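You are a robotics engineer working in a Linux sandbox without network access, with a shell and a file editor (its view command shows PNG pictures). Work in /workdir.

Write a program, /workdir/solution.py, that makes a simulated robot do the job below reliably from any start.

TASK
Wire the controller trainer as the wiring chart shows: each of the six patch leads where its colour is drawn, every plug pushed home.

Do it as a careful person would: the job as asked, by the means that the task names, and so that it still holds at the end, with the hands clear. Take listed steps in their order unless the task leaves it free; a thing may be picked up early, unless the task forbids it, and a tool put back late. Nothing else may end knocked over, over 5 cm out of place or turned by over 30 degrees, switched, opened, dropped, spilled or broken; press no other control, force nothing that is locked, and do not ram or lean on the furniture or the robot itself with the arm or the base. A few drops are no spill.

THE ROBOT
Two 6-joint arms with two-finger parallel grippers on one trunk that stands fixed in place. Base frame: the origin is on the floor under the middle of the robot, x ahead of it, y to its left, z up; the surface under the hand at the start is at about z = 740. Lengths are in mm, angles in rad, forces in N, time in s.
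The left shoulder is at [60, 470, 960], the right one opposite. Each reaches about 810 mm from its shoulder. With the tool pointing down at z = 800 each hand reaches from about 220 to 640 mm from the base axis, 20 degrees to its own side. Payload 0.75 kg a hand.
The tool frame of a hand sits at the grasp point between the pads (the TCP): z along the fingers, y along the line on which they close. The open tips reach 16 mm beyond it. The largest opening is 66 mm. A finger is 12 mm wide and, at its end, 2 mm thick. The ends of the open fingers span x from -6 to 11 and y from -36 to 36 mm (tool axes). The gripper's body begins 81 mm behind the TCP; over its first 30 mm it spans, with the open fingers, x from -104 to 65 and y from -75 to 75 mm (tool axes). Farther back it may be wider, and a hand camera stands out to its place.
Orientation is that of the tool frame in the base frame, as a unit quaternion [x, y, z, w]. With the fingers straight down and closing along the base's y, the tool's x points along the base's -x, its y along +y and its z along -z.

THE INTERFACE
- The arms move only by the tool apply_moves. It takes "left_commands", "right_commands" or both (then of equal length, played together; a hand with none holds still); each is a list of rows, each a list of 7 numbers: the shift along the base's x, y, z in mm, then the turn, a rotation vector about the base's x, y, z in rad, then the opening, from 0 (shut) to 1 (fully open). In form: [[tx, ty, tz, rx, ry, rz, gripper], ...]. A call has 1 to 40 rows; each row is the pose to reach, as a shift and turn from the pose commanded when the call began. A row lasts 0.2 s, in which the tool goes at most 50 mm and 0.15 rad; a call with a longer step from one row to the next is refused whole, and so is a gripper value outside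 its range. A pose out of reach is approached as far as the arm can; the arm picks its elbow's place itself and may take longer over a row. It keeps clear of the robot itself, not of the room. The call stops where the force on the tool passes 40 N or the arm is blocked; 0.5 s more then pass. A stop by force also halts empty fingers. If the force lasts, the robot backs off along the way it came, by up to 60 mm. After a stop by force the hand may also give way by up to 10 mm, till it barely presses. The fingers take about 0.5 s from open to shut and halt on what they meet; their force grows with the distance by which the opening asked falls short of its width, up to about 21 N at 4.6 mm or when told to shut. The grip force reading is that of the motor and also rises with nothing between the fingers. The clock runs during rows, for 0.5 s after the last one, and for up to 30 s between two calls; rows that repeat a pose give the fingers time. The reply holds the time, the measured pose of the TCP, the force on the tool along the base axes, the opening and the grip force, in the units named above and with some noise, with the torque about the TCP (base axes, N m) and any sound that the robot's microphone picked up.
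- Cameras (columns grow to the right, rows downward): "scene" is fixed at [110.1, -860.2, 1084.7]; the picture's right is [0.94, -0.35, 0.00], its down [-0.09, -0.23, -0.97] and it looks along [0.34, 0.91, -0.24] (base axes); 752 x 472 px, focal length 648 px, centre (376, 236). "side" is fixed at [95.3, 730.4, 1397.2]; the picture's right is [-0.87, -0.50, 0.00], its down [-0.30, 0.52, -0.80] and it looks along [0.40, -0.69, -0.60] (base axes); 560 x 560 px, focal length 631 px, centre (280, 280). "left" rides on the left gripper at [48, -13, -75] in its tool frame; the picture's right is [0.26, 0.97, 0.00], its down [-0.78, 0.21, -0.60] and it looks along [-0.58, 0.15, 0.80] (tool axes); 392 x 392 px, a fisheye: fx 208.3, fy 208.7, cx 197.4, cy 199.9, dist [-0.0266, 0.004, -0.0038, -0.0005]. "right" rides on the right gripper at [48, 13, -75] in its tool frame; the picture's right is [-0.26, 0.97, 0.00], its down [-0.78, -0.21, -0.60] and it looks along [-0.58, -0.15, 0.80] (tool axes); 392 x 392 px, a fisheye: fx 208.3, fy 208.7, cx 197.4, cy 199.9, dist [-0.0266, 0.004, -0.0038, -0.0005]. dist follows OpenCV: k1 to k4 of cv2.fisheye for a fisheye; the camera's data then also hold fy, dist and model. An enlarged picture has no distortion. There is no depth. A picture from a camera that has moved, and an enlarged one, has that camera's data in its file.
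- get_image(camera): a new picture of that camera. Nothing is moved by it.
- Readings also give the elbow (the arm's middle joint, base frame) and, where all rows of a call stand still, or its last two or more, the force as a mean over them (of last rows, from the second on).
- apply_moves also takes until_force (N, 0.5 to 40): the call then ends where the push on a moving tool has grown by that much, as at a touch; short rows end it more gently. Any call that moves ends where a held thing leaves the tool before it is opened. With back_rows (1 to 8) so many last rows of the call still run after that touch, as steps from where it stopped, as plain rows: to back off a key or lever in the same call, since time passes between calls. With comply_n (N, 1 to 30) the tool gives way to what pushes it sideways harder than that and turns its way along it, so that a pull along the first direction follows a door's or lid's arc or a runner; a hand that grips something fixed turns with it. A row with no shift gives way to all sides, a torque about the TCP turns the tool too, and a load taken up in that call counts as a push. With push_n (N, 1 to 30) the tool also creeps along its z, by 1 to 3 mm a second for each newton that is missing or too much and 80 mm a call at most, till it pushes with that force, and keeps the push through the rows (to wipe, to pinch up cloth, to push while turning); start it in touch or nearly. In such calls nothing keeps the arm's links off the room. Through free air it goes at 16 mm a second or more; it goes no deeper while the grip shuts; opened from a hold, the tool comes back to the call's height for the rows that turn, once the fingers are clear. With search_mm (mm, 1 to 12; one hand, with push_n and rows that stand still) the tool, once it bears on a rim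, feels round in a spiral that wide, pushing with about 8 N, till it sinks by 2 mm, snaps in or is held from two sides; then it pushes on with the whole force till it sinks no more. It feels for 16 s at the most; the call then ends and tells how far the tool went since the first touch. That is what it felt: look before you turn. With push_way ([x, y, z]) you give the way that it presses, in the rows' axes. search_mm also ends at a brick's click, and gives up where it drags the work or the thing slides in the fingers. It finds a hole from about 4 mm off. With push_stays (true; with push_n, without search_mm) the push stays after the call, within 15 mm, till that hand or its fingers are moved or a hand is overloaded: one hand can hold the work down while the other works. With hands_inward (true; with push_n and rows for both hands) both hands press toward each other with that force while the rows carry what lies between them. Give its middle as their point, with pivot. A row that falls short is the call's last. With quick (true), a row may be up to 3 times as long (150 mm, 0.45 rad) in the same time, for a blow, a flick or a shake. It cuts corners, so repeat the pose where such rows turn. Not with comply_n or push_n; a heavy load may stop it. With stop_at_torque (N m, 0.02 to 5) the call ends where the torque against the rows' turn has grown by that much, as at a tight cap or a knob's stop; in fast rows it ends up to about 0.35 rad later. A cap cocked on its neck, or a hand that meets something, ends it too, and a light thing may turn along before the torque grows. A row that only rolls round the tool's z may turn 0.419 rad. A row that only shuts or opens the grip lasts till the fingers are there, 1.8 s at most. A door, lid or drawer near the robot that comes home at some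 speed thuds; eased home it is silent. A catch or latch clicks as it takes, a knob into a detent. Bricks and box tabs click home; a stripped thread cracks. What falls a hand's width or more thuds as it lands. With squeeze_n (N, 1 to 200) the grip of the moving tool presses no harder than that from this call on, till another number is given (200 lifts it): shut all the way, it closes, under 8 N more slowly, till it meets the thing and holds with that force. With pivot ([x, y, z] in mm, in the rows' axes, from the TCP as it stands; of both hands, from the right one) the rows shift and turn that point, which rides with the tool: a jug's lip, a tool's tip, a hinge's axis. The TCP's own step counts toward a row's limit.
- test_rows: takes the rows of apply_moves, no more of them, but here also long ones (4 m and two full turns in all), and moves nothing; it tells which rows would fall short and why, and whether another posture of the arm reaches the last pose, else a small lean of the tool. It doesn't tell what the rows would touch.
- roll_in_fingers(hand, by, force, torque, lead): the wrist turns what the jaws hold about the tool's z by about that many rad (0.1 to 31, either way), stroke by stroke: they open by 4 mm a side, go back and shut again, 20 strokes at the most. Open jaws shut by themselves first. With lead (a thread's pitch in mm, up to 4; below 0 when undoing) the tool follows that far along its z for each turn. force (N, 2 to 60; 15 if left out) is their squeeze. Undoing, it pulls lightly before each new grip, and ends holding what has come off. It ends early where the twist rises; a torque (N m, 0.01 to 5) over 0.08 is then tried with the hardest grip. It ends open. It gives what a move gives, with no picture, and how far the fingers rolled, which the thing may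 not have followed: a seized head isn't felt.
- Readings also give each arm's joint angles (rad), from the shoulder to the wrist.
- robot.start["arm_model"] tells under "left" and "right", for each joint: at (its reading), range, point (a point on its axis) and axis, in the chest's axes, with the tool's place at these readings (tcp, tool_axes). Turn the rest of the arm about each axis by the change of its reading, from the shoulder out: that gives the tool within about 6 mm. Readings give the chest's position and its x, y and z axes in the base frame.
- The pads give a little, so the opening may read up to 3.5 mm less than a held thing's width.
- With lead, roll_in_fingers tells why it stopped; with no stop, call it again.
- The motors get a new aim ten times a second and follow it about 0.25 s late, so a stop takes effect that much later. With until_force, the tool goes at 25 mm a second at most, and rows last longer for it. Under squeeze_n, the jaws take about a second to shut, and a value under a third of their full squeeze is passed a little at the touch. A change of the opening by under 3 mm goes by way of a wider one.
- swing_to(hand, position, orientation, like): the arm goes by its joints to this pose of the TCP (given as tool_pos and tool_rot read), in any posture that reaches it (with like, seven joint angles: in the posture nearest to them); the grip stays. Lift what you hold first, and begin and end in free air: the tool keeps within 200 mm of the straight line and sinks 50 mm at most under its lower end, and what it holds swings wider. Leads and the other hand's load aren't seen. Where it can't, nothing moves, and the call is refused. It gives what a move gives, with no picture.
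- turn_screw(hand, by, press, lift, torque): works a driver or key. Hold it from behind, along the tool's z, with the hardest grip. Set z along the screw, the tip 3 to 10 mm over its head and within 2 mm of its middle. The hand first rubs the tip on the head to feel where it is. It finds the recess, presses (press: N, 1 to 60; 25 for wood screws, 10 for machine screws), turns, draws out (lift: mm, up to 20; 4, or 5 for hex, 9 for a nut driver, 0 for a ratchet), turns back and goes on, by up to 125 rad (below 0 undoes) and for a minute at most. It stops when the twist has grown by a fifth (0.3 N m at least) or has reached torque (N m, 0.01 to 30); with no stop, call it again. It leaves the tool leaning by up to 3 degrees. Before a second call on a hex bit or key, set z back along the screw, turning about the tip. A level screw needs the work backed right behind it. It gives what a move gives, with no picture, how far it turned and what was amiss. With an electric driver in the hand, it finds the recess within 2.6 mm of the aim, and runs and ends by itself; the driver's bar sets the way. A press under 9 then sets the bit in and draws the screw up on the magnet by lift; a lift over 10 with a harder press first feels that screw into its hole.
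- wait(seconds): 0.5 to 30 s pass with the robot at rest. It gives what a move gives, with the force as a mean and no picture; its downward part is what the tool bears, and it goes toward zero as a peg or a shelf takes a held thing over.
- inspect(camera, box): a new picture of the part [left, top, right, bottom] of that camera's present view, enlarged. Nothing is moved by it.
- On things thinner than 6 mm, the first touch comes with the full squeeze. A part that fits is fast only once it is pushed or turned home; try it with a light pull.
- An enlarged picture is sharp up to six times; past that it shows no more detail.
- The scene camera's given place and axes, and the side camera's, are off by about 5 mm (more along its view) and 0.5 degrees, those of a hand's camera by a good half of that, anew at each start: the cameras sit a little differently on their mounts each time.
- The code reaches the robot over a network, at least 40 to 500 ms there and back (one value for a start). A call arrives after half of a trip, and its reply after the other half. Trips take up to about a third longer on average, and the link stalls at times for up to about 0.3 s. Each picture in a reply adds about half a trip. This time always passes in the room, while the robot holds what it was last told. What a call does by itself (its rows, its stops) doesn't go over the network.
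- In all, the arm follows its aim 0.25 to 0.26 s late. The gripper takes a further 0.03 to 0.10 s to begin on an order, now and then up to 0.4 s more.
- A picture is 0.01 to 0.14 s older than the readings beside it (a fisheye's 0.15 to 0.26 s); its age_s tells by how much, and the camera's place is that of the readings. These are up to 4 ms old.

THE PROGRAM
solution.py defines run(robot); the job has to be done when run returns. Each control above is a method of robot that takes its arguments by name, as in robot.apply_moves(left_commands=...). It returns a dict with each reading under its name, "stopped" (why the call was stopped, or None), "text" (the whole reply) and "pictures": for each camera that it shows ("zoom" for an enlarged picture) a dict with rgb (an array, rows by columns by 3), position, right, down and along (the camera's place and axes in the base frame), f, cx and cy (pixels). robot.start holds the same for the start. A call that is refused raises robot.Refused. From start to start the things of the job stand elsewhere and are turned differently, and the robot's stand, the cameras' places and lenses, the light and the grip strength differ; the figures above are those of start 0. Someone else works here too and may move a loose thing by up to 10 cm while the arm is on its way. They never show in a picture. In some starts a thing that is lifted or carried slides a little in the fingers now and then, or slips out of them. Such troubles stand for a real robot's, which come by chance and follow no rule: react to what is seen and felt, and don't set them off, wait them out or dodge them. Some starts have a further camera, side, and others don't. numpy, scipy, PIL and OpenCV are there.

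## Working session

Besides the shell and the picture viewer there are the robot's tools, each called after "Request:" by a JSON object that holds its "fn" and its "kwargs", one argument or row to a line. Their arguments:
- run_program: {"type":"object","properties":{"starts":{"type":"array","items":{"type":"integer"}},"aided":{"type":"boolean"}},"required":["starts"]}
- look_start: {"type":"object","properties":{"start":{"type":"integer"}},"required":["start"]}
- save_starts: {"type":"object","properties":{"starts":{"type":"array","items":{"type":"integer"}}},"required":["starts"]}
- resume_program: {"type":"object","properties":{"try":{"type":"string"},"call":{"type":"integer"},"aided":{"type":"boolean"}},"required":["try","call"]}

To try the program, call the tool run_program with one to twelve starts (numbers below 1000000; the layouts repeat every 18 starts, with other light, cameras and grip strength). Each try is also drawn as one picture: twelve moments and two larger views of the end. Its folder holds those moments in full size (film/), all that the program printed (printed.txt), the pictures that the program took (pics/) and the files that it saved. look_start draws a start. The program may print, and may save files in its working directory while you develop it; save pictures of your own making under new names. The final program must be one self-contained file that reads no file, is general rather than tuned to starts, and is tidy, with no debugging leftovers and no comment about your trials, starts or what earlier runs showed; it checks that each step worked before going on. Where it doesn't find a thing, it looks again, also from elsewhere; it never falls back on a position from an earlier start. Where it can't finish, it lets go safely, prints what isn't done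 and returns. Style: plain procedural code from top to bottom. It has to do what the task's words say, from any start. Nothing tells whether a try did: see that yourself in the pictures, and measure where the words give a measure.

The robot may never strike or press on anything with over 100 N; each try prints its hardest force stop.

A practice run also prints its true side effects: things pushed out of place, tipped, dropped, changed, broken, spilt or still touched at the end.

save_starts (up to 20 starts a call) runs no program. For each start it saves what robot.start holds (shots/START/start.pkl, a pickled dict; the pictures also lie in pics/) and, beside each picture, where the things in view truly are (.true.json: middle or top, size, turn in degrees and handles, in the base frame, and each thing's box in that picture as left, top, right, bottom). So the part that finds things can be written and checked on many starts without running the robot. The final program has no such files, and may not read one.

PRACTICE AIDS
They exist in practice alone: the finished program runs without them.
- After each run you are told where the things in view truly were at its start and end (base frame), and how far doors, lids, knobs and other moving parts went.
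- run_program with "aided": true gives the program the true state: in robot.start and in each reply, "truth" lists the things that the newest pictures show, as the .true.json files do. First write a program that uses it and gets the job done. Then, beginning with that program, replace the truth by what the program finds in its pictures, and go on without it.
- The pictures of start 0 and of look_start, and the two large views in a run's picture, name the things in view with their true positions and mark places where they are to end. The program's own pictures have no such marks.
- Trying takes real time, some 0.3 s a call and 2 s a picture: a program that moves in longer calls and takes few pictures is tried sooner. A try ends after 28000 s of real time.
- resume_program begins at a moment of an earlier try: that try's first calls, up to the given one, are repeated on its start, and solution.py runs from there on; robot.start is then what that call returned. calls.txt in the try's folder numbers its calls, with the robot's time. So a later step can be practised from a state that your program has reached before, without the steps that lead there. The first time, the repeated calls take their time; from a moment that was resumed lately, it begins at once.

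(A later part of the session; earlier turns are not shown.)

Request:
{"fn": "run_program", "kwargs": {
  "starts": [18,20,22,24,27,28,30,31,32,33,34,35],
  "aided": true
}}

```text
start 18: the program ran to its end; ended at 1916 s after 1079 calls; force stops 1, the hardest at 42 N; side effects: none; picture: runs/019_start18/film.png
truly, at the start (base frame, mm): red patch lead middle [368.0, -323.0, 742.0]; red plug middle [447.0, -251.0, 746.0], turned -59.0 degrees; red plug middle [483.0, -278.0, 746.0], turned -62.0 degrees; blue patch lead middle [468.0, 337.0, 742.0]; blue plug middle [566.0, 371.0, 746.0], turned -84.0 degrees; blue plug middle [595.0, 330.0, 746.0], turned -84.0 degrees; black patch lead middle [422.0, -152.0, 742.0]; black plug middle [524.0, -172.0, 746.0], turned -116.0 degrees; black plug middle [527.0, -221.0, 746.0], turned -116.0 degrees; yellow patch lead middle [334.0, 186.0, 742.0]; yellow plug middle [427.0, 232.0, 746.0], turned -76.0 degrees; yellow plug middle [460.0, 196.0, 746.0], turned -76.0 degrees; green patch lead middle [411.0, 262.0, 742.0]; green plug middle [510.0, 279.0, 746.0], turned -86.0 degrees; green plug middle [537.0, 237.0, 746.0], turned -86.0 degrees; white patch lead middle [400.0, -366.0, 757.0]
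truly, at the end (base frame, mm): red patch lead middle [476.0, 129.0, 832.0]; red plug middle [418.0, 115.0, 806.0], turned 77.0 degrees; red plug middle [510.0, 123.0, 805.0], turned 2.0 degrees; blue patch lead middle [464.0, -9.0, 823.0]; blue plug middle [514.0, 82.0, 805.0], turned 10.0 degrees; blue plug middle [430.0, -10.0, 805.0], turned 5.0 degrees; black patch lead middle [441.0, 25.0, 822.0]; black plug middle [422.0, 73.0, 805.0], turned 118.0 degrees; black plug middle [521.0, -2.0, 805.0], turned 163.0 degrees; yellow patch lead middle [459.0, -26.0, 829.0]; yellow plug middle [426.0, 31.0, 805.0], turned 34.0 degrees; yellow plug middle [518.0, 40.0, 805.0], turned 20.0 degrees; green patch lead middle [457.0, -76.0, 821.0]; green plug middle [435.0, -52.0, 807.0], turned -86.0 degrees; green plug middle [529.0, -86.0, 805.0], turned 174.0 degrees; white patch lead middle [448.0, -27.0, 848.0]
All six leads are plugged in as the chart shows.
12 1915 79

start 20: the program ran to its end; ended at 1707 s after 943 calls; force stops 1, the hardest at 40 N; side effects: none; picture: runs/019_start20/film.png
truly, at the start (base frame, mm): red patch lead middle [294.0, -388.0, 742.0]; red plug middle [363.0, -311.0, 746.0], turned -54.0 degrees; red plug middle [407.0, -332.0, 746.0], turned -54.0 degrees; blue patch lead middle [490.0, 286.0, 742.0]; blue plug middle [566.0, 285.0, 746.0], turned -58.0 degrees; blue plug middle [609.0, 261.0, 746.0], turned -58.0 degrees; black patch lead middle [415.0, -220.0, 742.0]; black plug middle [518.0, -214.0, 746.0], turned -99.0 degrees; black plug middle [535.0, -260.0, 746.0], turned -99.0 degrees; yellow patch lead middle [296.0, 166.0, 742.0]; yellow plug middle [392.0, 204.0, 746.0], turned -81.0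 degrees; yellow plug middle [423.0, 165.0, 746.0], turned -81.0 degrees; green patch lead middle [389.0, 233.0, 742.0]; green plug middle [485.0, 267.0, 746.0], turned -80.0 degrees; green plug middle [517.0, 229.0, 746.0], turned -80.0 degrees; white patch lead middle [386.0, -370.0, 747.0]
truly, at the end (base frame, mm): red patch lead middle [524.0, 82.0, 829.0]; red plug middle [518.0, 86.0, 805.0], turned -16.0 degrees; red plug middle [426.0, 84.0, 805.0], turned -37.0 degrees; blue patch lead middle [457.0, 16.0, 894.0]; blue plug middle [519.0, 44.0, 805.0], turned 10.0 degrees; blue plug middle [429.0, -43.0, 805.0], turned 142.0 degrees; black patch lead middle [488.0, 14.0, 853.0]; black plug middle [427.0, 41.0, 805.0], turned 115.0 degrees; black plug middle [521.0, -40.0, 805.0], turned 164.0 degrees; yellow patch lead middle [489.0, -52.0, 836.0]; yellow plug middle [520.0, 2.0, 805.0], turned 28.0 degrees; yellow plug middle [428.0, -1.0, 805.0], turned 50.0 degrees; green patch lead middle [481.0, -95.0, 838.0]; green plug middle [430.0, -85.0, 806.0], turned 25.0 degrees; green plug middle [524.0, -124.0, 805.0], turned 107.0 degrees; white patch lead middle [497.0, -99.0, 861.0]
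All six leads are plugged in as the chart shows.
12 1707 80

start 22: the program ran to its end; ended at 1620 s after 755 calls; force stops 0; side effects: none; picture: runs/019_start22/film.png
truly, at the start (base frame, mm): red patch lead middle [256.0, -202.0, 742.0]; red plug middle [359.0, -193.0, 746.0], turned -98.0 degrees; red plug middle [377.0, -239.0, 746.0], turned -98.0 degrees; blue patch lead middle [428.0, 387.0, 742.0]; blue plug middle [528.0, 365.0, 746.0], turned -112.0 degrees; blue plug middle [534.0, 316.0, 746.0], turned -112.0 degrees; black patch lead middle [264.0, -129.0, 742.0]; black plug middle [366.0, -110.0, 746.0], turned -92.0 degrees; black plug middle [388.0, -154.0, 746.0], turned -92.0 degrees; yellow patch lead middle [337.0, 273.0, 742.0]; yellow plug middle [436.0, 301.0, 746.0], turned -87.0 degrees; yellow plug middle [463.0, 259.0, 746.0], turned -87.0 degrees; green patch lead middle [265.0, 384.0, 742.0]; green plug middle [368.0, 383.0, 746.0], turned -103.0 degrees; green plug middle [382.0, 336.0, 746.0], turned -103.0 degrees; white patch lead middle [286.0, -358.0, 742.0]
truly, at the end (base frame, mm): red patch lead middle [405.0, 177.0, 821.0]; red plug middle [339.0, 180.0, 805.0], turned 161.0 degrees; red plug middle [431.0, 187.0, 805.0], turned -38.0 degrees; blue patch lead middle [435.0, 75.0, 862.0]; blue plug middle [434.0, 145.0, 805.0], turned -35.0 degrees; blue plug middle [348.0, 55.0, 805.0], turned 58.0 degrees; black patch lead middle [406.0, 133.0, 854.0]; black plug middle [342.0, 138.0, 805.0], turned 112.0 degrees; black plug middle [440.0, 61.0, 805.0], turned 172.0 degrees; yellow patch lead middle [397.0, 76.0, 825.0]; yellow plug middle [437.0, 103.0, 805.0], turned 119.0 degrees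; yellow plug middle [345.0, 97.0, 805.0], turned -10.0 degrees; green patch lead middle [398.0, 49.0, 873.0]; green plug middle [351.0, 13.0, 805.0], turned -131.0 degrees; green plug middle [446.0, -22.0, 805.0], turned -168.0 degrees; white patch lead middle [356.0, 33.0, 827.0]
All six leads are plugged in as the chart shows.
12 1619 71

start 24: the program ran to its end; ended at 1791 s after 912 calls; force stops 0; side effects: none; picture: runs/019_start24/film.png
truly, at the start (base frame, mm): red patch lead middle [424.0, -261.0, 742.0]; red plug middle [527.0, -248.0, 746.0], turned -96.0 degrees; red plug middle [547.0, -293.0, 746.0], turned -96.0 degrees; blue patch lead middle [470.0, 450.0, 742.0]; blue plug middle [573.0, 438.0, 746.0], turned -110.0 degrees; blue plug middle [581.0, 389.0, 746.0], turned -110.0 degrees; black patch lead middle [274.0, -218.0, 742.0]; black plug middle [352.0, -150.0, 746.0], turned -62.0 degrees; black plug middle [394.0, -176.0, 746.0], turned -62.0 degrees; yellow patch lead middle [331.0, 182.0, 742.0]; yellow plug middle [415.0, 242.0, 746.0], turned -67.0 degrees; yellow plug middle [454.0, 212.0, 746.0], turned -67.0 degrees; green patch lead middle [433.0, 354.0, 742.0]; green plug middle [531.0, 320.0, 746.0], turned -122.0 degrees; green plug middle [529.0, 271.0, 746.0], turned -122.0 degrees; white patch lead middle [411.0, -384.0, 742.0]
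truly, at the end (base frame, mm): red patch lead middle [400.0, 127.0, 818.0]; red plug middle [346.0, 128.0, 805.0], turned 123.0 degrees; red plug middle [438.0, 136.0, 805.0], turned -74.0 degrees; blue patch lead middle [410.0, 12.0, 830.0]; blue plug middle [441.0, 94.0, 805.0], turned -20.0 degrees; blue plug middle [357.0, 2.0, 805.0], turned -81.0 degrees; black patch lead middle [408.0, 7.0, 828.0]; black plug middle [449.0, 10.0, 808.0], turned -157.0 degrees; black plug middle [350.0, 86.0, 805.0], turned -70.0 degrees; yellow patch lead middle [431.0, 15.0, 831.0]; yellow plug middle [445.0, 52.0, 805.0], turned -15.0 degrees; yellow plug middle [354.0, 44.0, 805.0], turned -30.0 degrees; green patch lead middle [424.0, -95.0, 823.0]; green plug middle [456.0, -73.0, 806.0], turned -164.0 degrees; green plug middle [361.0, -40.0, 805.0], turned 5.0 degrees; white patch lead middle [369.0, -30.0, 825.0]
All six leads are plugged in as the chart shows.
12 1790 75

start 27: the program ran to its end; ended at 1992 s after 1138 calls; force stops 0; side effects: none; picture: runs/019_start27/film.png
truly, at the start (base frame, mm): red patch lead middle [278.0, -294.0, 742.0]; red plug middle [365.0, -238.0, 746.0], turned -70.0 degrees; red plug middle [402.0, -270.0, 746.0], turned -70.0 degrees; blue patch lead middle [458.0, 318.0, 742.0]; blue plug middle [539.0, 345.0, 746.0], turned -55.0 degrees; blue plug middle [583.0, 323.0, 746.0], turned -55.0 degrees; black patch lead middle [343.0, -207.0, 742.0]; black plug middle [440.0, -171.0, 746.0], turned -82.0 degrees; black plug middle [470.0, -211.0, 746.0], turned -82.0 degrees; yellow patch lead middle [398.0, 218.0, 742.0]; yellow plug middle [500.0, 232.0, 746.0], turned -95.0 degrees; yellow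 plug middle [521.0, 187.0, 746.0], turned -95.0 degrees; green patch lead middle [305.0, 236.0, 743.0]; green plug middle [386.0, 299.0, 746.0], turned -64.0 degrees; green plug middle [426.0, 273.0, 746.0], turned -67.0 degrees; white patch lead middle [374.0, -422.0, 742.0]
truly, at the end (base frame, mm): red patch lead middle [411.0, 143.0, 804.0]; red plug middle [452.0, 115.0, 805.0], turned -19.0 degrees; red plug middle [360.0, 122.0, 805.0], turned -73.0 degrees; blue patch lead middle [392.0, 45.0, 831.0]; blue plug middle [449.0, 73.0, 805.0], turned 12.0 degrees; blue plug middle [351.0, -4.0, 806.0], turned 91.0 degrees; black patch lead middle [408.0, 73.0, 828.0]; black plug middle [357.0, 80.0, 805.0], turned -118.0 degrees; black plug middle [443.0, -10.0, 805.0], turned -132.0 degrees; yellow patch lead middle [403.0, -20.0, 833.0]; yellow plug middle [446.0, 31.0, 805.0], turned -7.0 degrees; yellow plug middle [354.0, 38.0, 805.0], turned -31.0 degrees; green patch lead middle [420.0, -116.0, 795.0]; green plug middle [348.0, -46.0, 805.0], turned 60.0 degrees; green plug middle [437.0, -94.0, 805.0], turned 159.0 degrees; white patch lead middle [355.0, -34.0, 820.0]
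All six leads are plugged in as the chart shows.
12 1991 93

start 28: the program ran to its end; ended at 2186 s after 1210 calls; force stops 0; side effects: none; picture: runs/019_start28/film.png
truly, at the start (base frame, mm): red patch lead middle [382.0, -286.0, 742.0]; red plug middle [478.0, -249.0, 746.0], turned -82.0 degrees; red plug middle [508.0, -288.0, 746.0], turned -82.0 degrees; blue patch lead middle [502.0, 415.0, 742.0]; blue plug middle [596.0, 372.0, 746.0], turned -128.0 degrees; blue plug middle [588.0, 323.0, 746.0], turned -128.0 degrees; black patch lead middle [272.0, -212.0, 742.0]; black plug middle [361.0, -159.0, 746.0], turned -72.0 degrees; black plug middle [397.0, -193.0, 746.0], turned -72.0 degrees; yellow patch lead middle [386.0, 206.0, 742.0]; yellow plug middle [484.0, 237.0, 746.0], turned -85.0 degrees; yellow plug middle [512.0, 196.0, 746.0], turned -85.0 degrees; green patch lead middle [303.0, 266.0, 742.0]; green plug middle [397.0, 309.0, 746.0], turned -78.0 degrees; green plug middle [430.0, 272.0, 746.0], turned -78.0 degrees; white patch lead middle [351.0, -347.0, 742.0]
truly, at the end (base frame, mm): red patch lead middle [463.0, 140.0, 809.0]; red plug middle [488.0, 120.0, 805.0], turned 126.0 degrees; red plug middle [396.0, 118.0, 805.0], turned -129.0 degrees; blue patch lead middle [418.0, 74.0, 835.0]; blue plug middle [399.0, -8.0, 805.0], turned 178.0 degrees; blue plug middle [489.0, 78.0, 805.0], turned 25.0 degrees; black patch lead middle [472.0, 66.0, 839.0]; black plug middle [397.0, 76.0, 805.0], turned 110.0 degrees; black plug middle [491.0, -6.0, 805.0], turned 166.0 degrees; yellow patch lead middle [456.0, -21.0, 841.0]; yellow plug middle [490.0, 36.0, 805.0], turned 13.0 degrees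; yellow plug middle [398.0, 34.0, 805.0], turned -8.0 degrees; green patch lead middle [461.0, -13.0, 874.0]; green plug middle [401.0, -50.0, 805.0], turned -126.0 degrees; green plug middle [493.0, -90.0, 805.0], turned -128.0 degrees; white patch lead middle [453.0, -90.0, 885.0]
All six leads are plugged in as the chart shows.
12 2186 91

start 30: the program ran to its end; ended at 2211 s after 1279 calls; force stops 0; side effects: none; picture: runs/019_start30/film.png
truly, at the start (base frame, mm): red patch lead middle [436.0, -433.0, 742.0]; red plug middle [537.0, -408.0, 746.0], turned -89.0 degrees; red plug middle [562.0, -451.0, 746.0], turned -89.0 degrees; blue patch lead middle [418.0, 176.0, 742.0]; blue plug middle [512.0, 218.0, 746.0], turned -79.0 degrees; blue plug middle [544.0, 181.0, 746.0], turned -79.0 degrees; black patch lead middle [357.0, -384.0, 742.0]; black plug middle [448.0, -334.0, 746.0], turned -74.0 degrees; black plug middle [483.0, -369.0, 746.0], turned -74.0 degrees; yellow patch lead middle [334.0, -8.0, 743.0]; yellow plug middle [408.0, 65.0, 746.0], turned -59.0 degrees; yellow plug middle [451.0, 40.0, 746.0], turned -61.0 degrees; green patch lead middle [442.0, 36.0, 742.0]; green plug middle [531.0, 88.0, 746.0], turned -73.0 degrees; green plug middle [567.0, 54.0, 746.0], turned -73.0 degrees; white patch lead middle [455.0, -573.0, 742.0]
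truly, at the end (base frame, mm): red patch lead middle [483.0, -80.0, 857.0]; red plug middle [516.0, -19.0, 805.0], turned 35.0 degrees; red plug middle [424.0, -24.0, 805.0], turned -115.0 degrees; blue patch lead middle [491.0, -130.0, 841.0]; blue plug middle [519.0, -61.0, 805.0], turned -20.0 degrees; blue plug middle [431.0, -149.0, 805.0], turned 67.0 degrees; black patch lead middle [468.0, -54.0, 829.0]; black plug middle [427.0, -66.0, 806.0], turned 129.0 degrees; black plug middle [523.0, -144.0, 805.0], turned -168.0 degrees; yellow patch lead middle [459.0, -57.0, 833.0]; yellow plug middle [521.0, -102.0, 805.0], turned 77.0 degrees; yellow plug middle [429.0, -108.0, 805.0], turned -73.0 degrees; green patch lead middle [442.0, -205.0, 836.0]; green plug middle [433.0, -191.0, 805.0], turned -135.0 degrees; green plug middle [528.0, -228.0, 805.0], turned -169.0 degrees; white patch lead middle [476.0, -243.0, 887.0]
All six leads are plugged in as the chart shows.
12 2211 88

start 31: the program ran to its end; ended at 2355 s after 1209 calls; force stops 1, the hardest at 40 N; side effects: patch green a on the floor; patch green b on the floor; picture: runs/019_start31/film.png
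truly, at the start (base frame, mm): red patch lead middle [338.0, -246.0, 742.0]; red plug middle [440.0, -233.0, 746.0], turned -95.0 degrees; red plug middle [460.0, -278.0, 746.0], turned -95.0 degrees; blue patch lead middle [320.0, 406.0, 742.0]; blue plug middle [423.0, 400.0, 746.0], turned -106.0 degrees; blue plug middle [434.0, 352.0, 746.0], turned -106.0 degrees; black patch lead middle [410.0, -198.0, 742.0]; black plug middle [502.0, -162.0, 746.0], turned -71.0 degrees; black plug middle [538.0, -195.0, 746.0], turned -71.0 degrees; yellow patch lead middle [460.0, 198.0, 742.0]; yellow plug middle [555.0, 237.0, 746.0], turned -78.0 degrees; yellow plug middle [588.0, 196.0, 746.0], turned -89.0 degrees; green patch lead middle [518.0, 270.0, 742.0]; green plug middle [614.0, 308.0, 746.0], turned -80.0 degrees; green plug middle [644.0, 269.0, 746.0], turned -81.0 degrees; white patch lead middle [408.0, -349.0, 742.0]
truly, at the end (base frame, mm): red patch lead middle [452.0, 74.0, 850.0]; red plug middle [520.0, 133.0, 805.0], turned 18.0 degrees; red plug middle [428.0, 122.0, 805.0], turned -128.0 degrees; blue patch lead middle [455.0, 76.0, 826.0]; blue plug middle [525.0, 91.0, 805.0], turned 5.0 degrees; blue plug middle [443.0, -3.0, 805.0], turned 56.0 degrees; black patch lead middle [445.0, 10.0, 856.0]; black plug middle [433.0, 80.0, 805.0], turned -120.0 degrees; black plug middle [535.0, 8.0, 805.0], turned 161.0 degrees; yellow patch lead middle [499.0, -8.0, 830.0]; yellow plug middle [530.0, 49.0, 805.0], turned 20.0 degrees; yellow plug middle [438.0, 38.0, 805.0], turned -37.0 degrees; green patch lead middle [299.0, -153.0, 6.0]; green plug middle [203.0, -248.0, 6.0], turned -13.0 degrees; green plug middle [446.0, -219.0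, 8.0], turned 79.0 degrees; white patch lead middle [455.0, -24.0, 830.0]
Not done: no green plug is in socket 6; no green plug is in socket 11
10 2354 115

start 32: the program ran to its end; ended at 2339 s after 1169 calls; force stops 1, the hardest at 55 N; side effects: none; picture: runs/019_start32/film.png
truly, at the start (base frame, mm): red patch lead middle [491.0, -371.0, 744.0]; red plug middle [565.0, -301.0, 746.0], turned -61.0 degrees; red plug middle [607.0, -327.0, 746.0], turned -61.0 degrees; blue patch lead middle [278.0, 325.0, 742.0]; blue plug middle [378.0, 352.0, 746.0], turned -88.0 degrees; blue plug middle [404.0, 310.0, 746.0], turned -88.0 degrees; black patch lead middle [364.0, -353.0, 742.0]; black plug middle [457.0, -308.0, 746.0], turned -77.0 degrees; black plug middle [491.0, -344.0, 746.0], turned -77.0 degrees; yellow patch lead middle [415.0, 82.0, 742.0]; yellow plug middle [509.0, 125.0, 746.0], turned -78.0 degrees; yellow plug middle [541.0, 88.0, 746.0], turned -78.0 degrees; green patch lead middle [454.0, 166.0, 742.0]; green plug middle [526.0, 241.0, 746.0], turned -57.0 degrees; green plug middle [570.0, 218.0, 746.0], turned -57.0 degrees; white patch lead middle [267.0, -480.0, 742.0]
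truly, at the end (base frame, mm): red patch lead middle [362.0, 120.0, 777.0]; red plug middle [330.0, 47.0, 808.0], turned -33.0 degrees; red plug middle [348.0, 146.0, 746.0], turned 11.0 degrees; blue patch lead middle [357.0, -88.0, 827.0]; blue plug middle [355.0, 14.0, 805.0], turned 49.0 degrees; blue plug middle [336.0, -109.0, 805.0], turned 56.0 degrees; black patch lead middle [378.0, -58.0, 828.0]; black plug middle [284.0, -44.0, 805.0], turned -161.0 degrees; black plug middle [408.0, -52.0, 805.0], turned -119.0 degrees; yellow patch lead middle [384.0, -86.0, 828.0]; yellow plug middle [382.0, -19.0, 805.0], turned 58.0 degrees; yellow plug middle [310.0, -77.0, 805.0], turned -33.0 degrees; green patch lead middle [370.0, 142.0, 760.0]; green plug middle [511.0, 255.0, 746.0], turned 119.0 degrees; green plug middle [289.0, 24.0, 796.0], turned 11.0 degrees; white patch lead middle [359.0, -131.0, 832.0]
Not done: no red plug is in socket 7; no green plug is in socket 6; no green plug is in socket 11; the finished wiring could not be checked by eye
9 2338 104

start 33: the program ran to its end; ended at 1628 s after 862 calls; force stops 0; side effects: none; picture: runs/019_start33/film.png
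truly, at the start (base frame, mm): red patch lead middle [362.0, -274.0, 742.0]; red plug middle [462.0, -248.0, 746.0], turned -89.0 degrees; red plug middle [487.0, -291.0, 746.0], turned -89.0 degrees; blue patch lead middle [487.0, 447.0, 742.0]; blue plug middle [589.0, 424.0, 746.0], turned -115.0 degrees; blue plug middle [592.0, 375.0, 746.0], turned -115.0 degrees; black patch lead middle [381.0, -150.0, 742.0]; black plug middle [484.0, -160.0, 746.0], turned -109.0 degrees; black plug middle [493.0, -209.0, 746.0], turned -109.0 degrees; yellow patch lead middle [461.0, 196.0, 742.0]; yellow plug middle [565.0, 201.0, 746.0], turned -100.0 degrees; yellow plug middle [581.0, 154.0, 746.0], turned -100.0 degrees; green patch lead middle [293.0, 219.0, 742.0]; green plug middle [360.0, 297.0, 746.0], turned -54.0 degrees; green plug middle [405.0, 276.0, 746.0], turned -54.0 degrees; white patch lead middle [393.0, -401.0, 742.0]
truly, at the end (base frame, mm): red patch lead middle [471.0, 134.0, 820.0]; red plug middle [472.0, 122.0, 805.0], turned -13.0 degrees; red plug middle [382.0, 133.0, 807.0], turned -70.0 degrees; blue patch lead middle [400.0, 95.0, 826.0]; blue plug middle [467.0, 80.0, 805.0], turned 16.0 degrees; blue plug middle [366.0, 8.0, 805.0], turned 170.0 degrees; black patch lead middle [429.0, 87.0, 824.0]; black plug middle [376.0, 92.0, 805.0], turned -139.0 degrees; black plug middle [457.0, -3.0, 805.0], turned 173.0 degrees; yellow patch lead middle [431.0, 48.0, 825.0]; yellow plug middle [462.0, 39.0, 805.0], turned 91.0 degrees; yellow plug middle [371.0, 50.0, 805.0], turned -68.0 degrees; green patch lead middle [417.0, -3.0, 856.0]; green plug middle [360.0, -34.0, 805.0], turned -138.0 degrees; green plug middle [446.0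, -86.0, 805.0], turned -158.0 degrees; white patch lead middle [366.0, -26.0, 825.0]
All six leads are plugged in as the chart shows.
12 1627 75

start 34: the program ran to its end; ended at 2361 s after 1094 calls; force stops 0; side effects: patch red a on the floor; patch red b on the floor; picture: runs/019_start34/film.png
truly, at the start (base frame, mm): red patch lead middle [495.0, -239.0, 742.0]; red plug middle [582.0, -184.0, 746.0], turned -71.0 degrees; red plug middle [619.0, -217.0, 746.0], turned -71.0 degrees; blue patch lead middle [511.0, 306.0, 747.0]; blue plug middle [574.0, 387.0, 746.0], turned -54.0 degrees; blue plug middle [619.0, 366.0, 746.0], turned -54.0 degrees; black patch lead middle [382.0, -132.0, 742.0]; black plug middle [487.0, -134.0, 746.0], turned -106.0 degrees; black plug middle [498.0, -182.0, 746.0], turned -106.0 degrees; yellow patch lead middle [345.0, 195.0, 742.0]; yellow plug middle [438.0, 241.0, 746.0], turned -76.0 degrees; yellow plug middle [471.0, 204.0, 746.0], turned -76.0 degrees; green patch lead middle [402.0, 339.0, 742.0]; green plug middle [505.0, 333.0, 746.0], turned -106.0 degrees; green plug middle [516.0, 285.0, 746.0], turned -106.0 degrees; white patch lead middle [448.0, -416.0, 742.0]
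truly, at the end (base frame, mm): red patch lead middle [54.0, 262.0, 20.0]; red plug middle [144.0, 291.0, 6.0], turned 72.0 degrees; red plug middle [177.0, 270.0, 7.0], turned -67.0 degrees; blue patch lead middle [403.0, 26.0, 880.0]; blue plug middle [455.0, 96.0, 808.0], turned -155.0 degrees; blue plug middle [362.0, 12.0, 805.0], turned -45.0 degrees; black patch lead middle [428.0, 68.0, 830.0]; black plug middle [363.0, 96.0, 805.0], turned 48.0 degrees; black plug middle [454.0, 12.0, 805.0], turned 172.0 degrees; yellow patch lead middle [424.0, 3.0, 826.0]; yellow plug middle [454.0, 54.0, 805.0], turned 97.0 degrees; yellow plug middle [362.0, 54.0, 805.0], turned -27.0 degrees; green patch lead middle [320.0, -276.0, 745.0]; green plug middle [439.0, -226.0, 746.0], turned 118.0 degrees; green plug middle [333.0, -152.0, 746.0], turned 146.0 degrees; white patch lead middle [367.0, -31.0, 829.0]
Not done: no red plug is in socket 1; no red plug is in socket 7; no green plug is in socket 6; no green plug is in socket 11
8 2360 124

start 35: the program ran to its end; ended at 2072 s after 1216 calls; force stops 0; side effects: none; picture: runs/019_start35/film.png
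truly, at the start (base frame, mm): red patch lead middle [434.0, -285.0, 742.0]; red plug middle [533.0, -252.0, 746.0], turned -85.0 degrees; red plug middle [561.0, -293.0, 746.0], turned -85.0 degrees; blue patch lead middle [283.0, 382.0, 742.0]; blue plug middle [385.0, 401.0, 746.0], turned -92.0 degrees; blue plug middle [408.0, 357.0, 746.0], turned -92.0 degrees; black patch lead middle [313.0, -248.0, 742.0]; black plug middle [393.0, -182.0, 746.0], turned -63.0 degrees; black plug middle [434.0, -210.0, 746.0], turned -63.0 degrees; yellow patch lead middle [288.0, 228.0, 742.0]; yellow plug middle [389.0, 250.0, 746.0], turned -90.0 degrees; yellow plug middle [413.0, 207.0, 746.0], turned -91.0 degrees; green patch lead middle [436.0, 210.0, 742.0]; green plug middle [511.0, 280.0, 746.0], turned -60.0 degrees; green plug middle [554.0, 256.0, 746.0], turned -60.0 degrees; white patch lead middle [389.0, -360.0, 742.0]
truly, at the end (base frame, mm): red patch lead middle [439.0, 115.0, 828.0]; red plug middle [414.0, 128.0, 805.0], turned 30.0 degrees; red plug middle [505.0, 136.0, 805.0], turned 20.0 degrees; blue patch lead middle [419.0, 74.0, 858.0]; blue plug middle [425.0, 2.0, 805.0], turned -104.0 degrees; blue plug middle [509.0, 94.0, 805.0], turned -46.0 degrees; black patch lead middle [478.0, 87.0, 831.0]; black plug middle [417.0, 86.0, 805.0], turned 112.0 degrees; black plug middle [517.0, 11.0, 805.0], turned -92.0 degrees; yellow patch lead middle [431.0, 88.0, 830.0]; yellow plug middle [513.0, 53.0, 805.0], turned 9.0 degrees; yellow plug middle [421.0, 44.0, 805.0], turned -71.0 degrees; green patch lead middle [512.0, -9.0, 839.0]; green plug middle [524.0, -73.0, 805.0], turned -152.0 degrees; green plug middle [429.0, -39.0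, 805.0], turned -83.0 degrees; white patch lead middle [436.0, -20.0, 823.0]
All six leads are plugged in as the chart shows.
12 2072 90
```

```bash
cd /workdir/dev; ls; wc -l p*.py; for s in 18 24 33; do echo "== $s"; python brief.py 019_start$s; done
```

```text
__pycache__
aims.py
bak16
brief.py
cal.pkl
cal.py
cal2.py
calls.py
cases.py
dbg.py
ed.py
fake.py
fr.py
k1.py
k2.py
k3.py
log.py
m1.py
m10.py
m2.py
m3.py
m4.py
m5.py
m6.py
m7.py
m8.py
m9.py
mont.py
p1.py
p2.py
p3.py
p4.py
p5.py
p5_old.py
p6.py
p6_old.py
pushes.py
pushes2.py
rec.py
resume.txt
seg.py
t1.py
t2.py
t3.py
t4.py
t5.py
t6.py
t7.py
t8.py
t9.py
undefined.py
v1.py
v10.py
v11.py
v12.py
v13.py
v2.py
v3.py
v4.py
v5.py
v6.py
v7.py
v8.py
v9.py
wrapper.py
   415 p1.py
   209 p2.py
   146 p3.py
    56 p4.py
   401 p5.py
   226 p5_old.py
   418 p6.py
   182 p6_old.py
    28 pushes.py
    12 pushes2.py
  2093 total
== 18
== 019_start18
 61 +210s surveyed: 
 129 +104s yellow 0 1: c c P2(c1.7 s-14 l) c c G10.9 kmiss kmiss kmiss kSNAP
 173 +64s yellow 1 2: c P8(c1.0 s0 l) c c G10.9 kmiss kSNAP
 214 +81s black 0 3: c c P3(c1.6 s-75 r) c c G10.9 kSNAP
 234 +39s black 1 3: c21 P7(c4.3 s0 r) Mr65>406,-177@-20 c22 c22 G10.9
 257 +45s black 2 3: c P7(c5.6 s0 r) Mr115>341,-117@-80 c c G10.9
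 324 +100s black 3 4: c P7(c2.1 s0 l) c c G10.9 kmiss kmiss kmiss kSNAP
 352 +59s blue 0 4: c c P1(c1.2 s17 l) Ml65>335,164@-100 c c G10.9
 392 +67s blue 1 5: c c P1(c0.2 s-24 l) c c G10.9 kSNAP
 415 +48s blue 2 5: c24 P9(c6.9 s0 l) Ml65>335,164@-100 c26 c25 !405the_force_on_the_tool_ DOWN[-1.4,-3.7,0.9] G10.9
 454 +59s blue 3 6: c P9(c2.3 s0 l) c c G10.9 kSNAP
 481 +55s white 0 6: c x97 c P4(c0.7 s80 r) Mr90>532,-241@0 c c G10.9
 544 +92s white 1 7: c x102 c P4(c0.7 s-29 r) c c G10.9 kmiss kmiss kSNAP
 564 +40s white 2 7: c P11(c4.4 s0 r) Mr90>364,-155@-40 c c G11.2
 599 +55s white 3 8: c P11(c1.9 s0 r) c c G11.5 kSNAP
 623 +50s red 0 8: c c Mr115>316,-79@100 c c G10.9
 650 +57s red 1 8: c c Ml115>448,249@0 c c G10.9
 716 +94s red 2 9: c c P0(c0.2 s-71 l) c c G10.9 kmiss kmiss kmiss kSNAP
 752 +60s red 3 10: c P6(c2.2 s0 l) c c G10.9 kSNAP
 778 +56s green 0 10: c x169 c Ml90>306,43@-100 c c G10.9
 802 +55s green 1 10: c c Mr115>448,-221@0 c c G10.9
 838 +55s green 2 11: c c P5(c0.4 s-70 r) c c G10.9 kSNAP
 859 +45s green 3 11: c P10(c6.7 s0 r) Mr115>366,-193@-40 c c G11.5
 997 +192s green 4 11: c P10(c4.0 s0 r) c c G11.2 kjam kmiss kmiss kmiss kmiss kmiss kmiss kmiss kmiss kmiss Mr51>451,-246@0
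 1070 +109s green 5 12: c P10(c1.7 s0 r) c c G10.9 kmiss kmiss kjam kSNAP
== 24
== 019_start24
 55 +181s surveyed: 
 93 +67s yellow 0 1: c c P2(c1.0 s-85 l) c c G11.1 kSNAP
 107 +34s yellow 1 1: c12 P8(c3.8 s0 l) Ml115>412,239@-20 c c regraspNone 26.803808175502226
 128 +40s yellow 2 1: c12 P8(c3.7 s0 l) Ml90>412,239@-20 c11 c11 G10.9
 163 +62s yellow 3 2: c P8(c1.0 s0 l) c c G10.9 kSNAP
 206 +83s black 0 3: c c P3(c1.0 s-23 r) c c G11.1 kSNAP
 236 +61s black 1 2: c unplug3 1.6 11.1 Mr51>491,-201@0
 275 +70s black 2 3: c c P3(c2.2 s-24 r) c c G11.6 kSNAP
 296 +50s black 3 3: c P7(cinf s0 N) Mr90>491,-201@0 c c G11.6
 332 +69s black 4 4: c P7(c3.4 s0 r) c c G10.9 kSNAP
 359 +68s blue 0 4: c c P1(c1.1 s91 l) Ml65>407,288@20 c c G10.9
 397 +60s blue 1 5: c c P1(c0.8 s-61 l) c c G10.9 kSNAP
 433 +60s blue 2 6: c P9(c2.3 s0 l) c c G11.1 kSNAP
 462 +57s white 0 6: c x89..x91 c P4(c1.3 s102 r) Mr90>370,-186@60 c c G10.9
 557 +134s white 1 7: c x96 x97 c P4(c0.3 s-32 r) c c G10.9 kmiss kmiss kmiss kmiss kmiss kSNAP
 598 +75s white 2 8: x128 c P11(c2.9 s0 r) c c G10.9 kSNAP
 621 +47s red 0 8: c c Mr90>258,-66@40 c c G10.9
 648 +63s red 1 8: c c Ml90>448,292@20 c c G10.9
 685 +69s red 2 9: c c P0(c0.2 s-73 l) c c G10.9 kSNAP
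 709 +50s red 3 9: c P6(cinf s0 N) Ml90>288,278@60 c c G10.9
 745 +60s red 4 10: c P6(c1.8 s0 l) c c G10.9 kSNAP
 770 +70s green 0 10: c c Ml90>251,14@-20 c c G10.9
 798 +67s green 1 10: c c Mr90>493,-226@0 c c G10.9
 837 +67s green 2 11: c c P5(c0.2 s-99 r) c c G10.9 kSNAP
 903 +103s green 3 12: c P10(c2.3 s0 r) c c G10.9 kmiss kmiss kmiss kSNAP
== 33
== 019_start33
 59 +187s surveyed: 
 97 +71s yellow 0 1: c c P2(c1.6 s-84 l) c c G11.2 kSNAP
 134 +72s yellow 1 2: c21 P8(c1.7 s0 l) c20 c19 G11.2 kSNAP
 175 +72s black 0 3: c c P3(c0.9 s-87 r) c c G11.2 kSNAP
 199 +54s black 1 3: c P7(c6.6 s0 r) Mr130>260,-121@-80 x32 c G11.2
 215 +30s black 2 3: c P7(c2.7 s0 l) c c DOWN[3.7,1.0,8.7] lost24.4
 239 +53s black 3 3: c P7(c6.7 s0 r) Mr90>412,-192@100 c x40 G11.2
 275 +58s black 4 4: c P7(c4.6 s0 r) c c G11.2 kSNAP
 293 +42s blue 0 4: c c P1(c0.9 s88 l) Ml90>514,268@0 c c DOWN[2.1,0.2,15.5] lost26.0
 317 +55s blue 1 4: c c P1(c0.9 s88 l) Ml65>515,268@0 c c G11.2
 411 +136s blue 2 5: c c P1(c1.4 s-59 l) c c G11.2 kmiss kmiss kmiss kmiss kmiss kSNAP
 454 +72s blue 3 6: c P9(c2.4 s0 l) c c G11.6 kSNAP
 482 +55s white 0 6: c x102 x103 c P4(c1.5 s95 r) Mr90>332,-181@80 c c G11.2
 522 +54s white 1 7: c x108..x110 c P4(c0.2 s-39 r) c c G11.2 kSNAP
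 560 +59s white 2 8: c P11(c2.7 s0 r) c c G11.2 kSNAP
 583 +48s red 0 8: c c Mr90>262,41@20 c c G11.2
 610 +63s red 1 8: c x135 c Ml90>515,269@0 c c G11.6
 654 +78s red 2 9: c x140 x141 c P0(c1.3 s-46 l) c c G11.2 kSNAP
 707 +79s red 3 10: c15 P6(c2.7 s0 l) c10 c G11.2 kjam kSNAP
 732 +57s green 0 10: c c Ml90>272,119@-100 c c G11.2
 761 +58s green 1 10: c x167 c Mr115>445,-247@-20 c c G11.2
 798 +56s green 2 11: c c P5(c0.2 s-27 r) c c G11.2 kSNAP
 818 +38s green 3 11: c P10(c5.2 s0 r) Mr90>445,-247@-20 c c G11.2
 853 +58s green 4 12: c P10(c2.6 s0 r) c c G11.2 kSNAP
```

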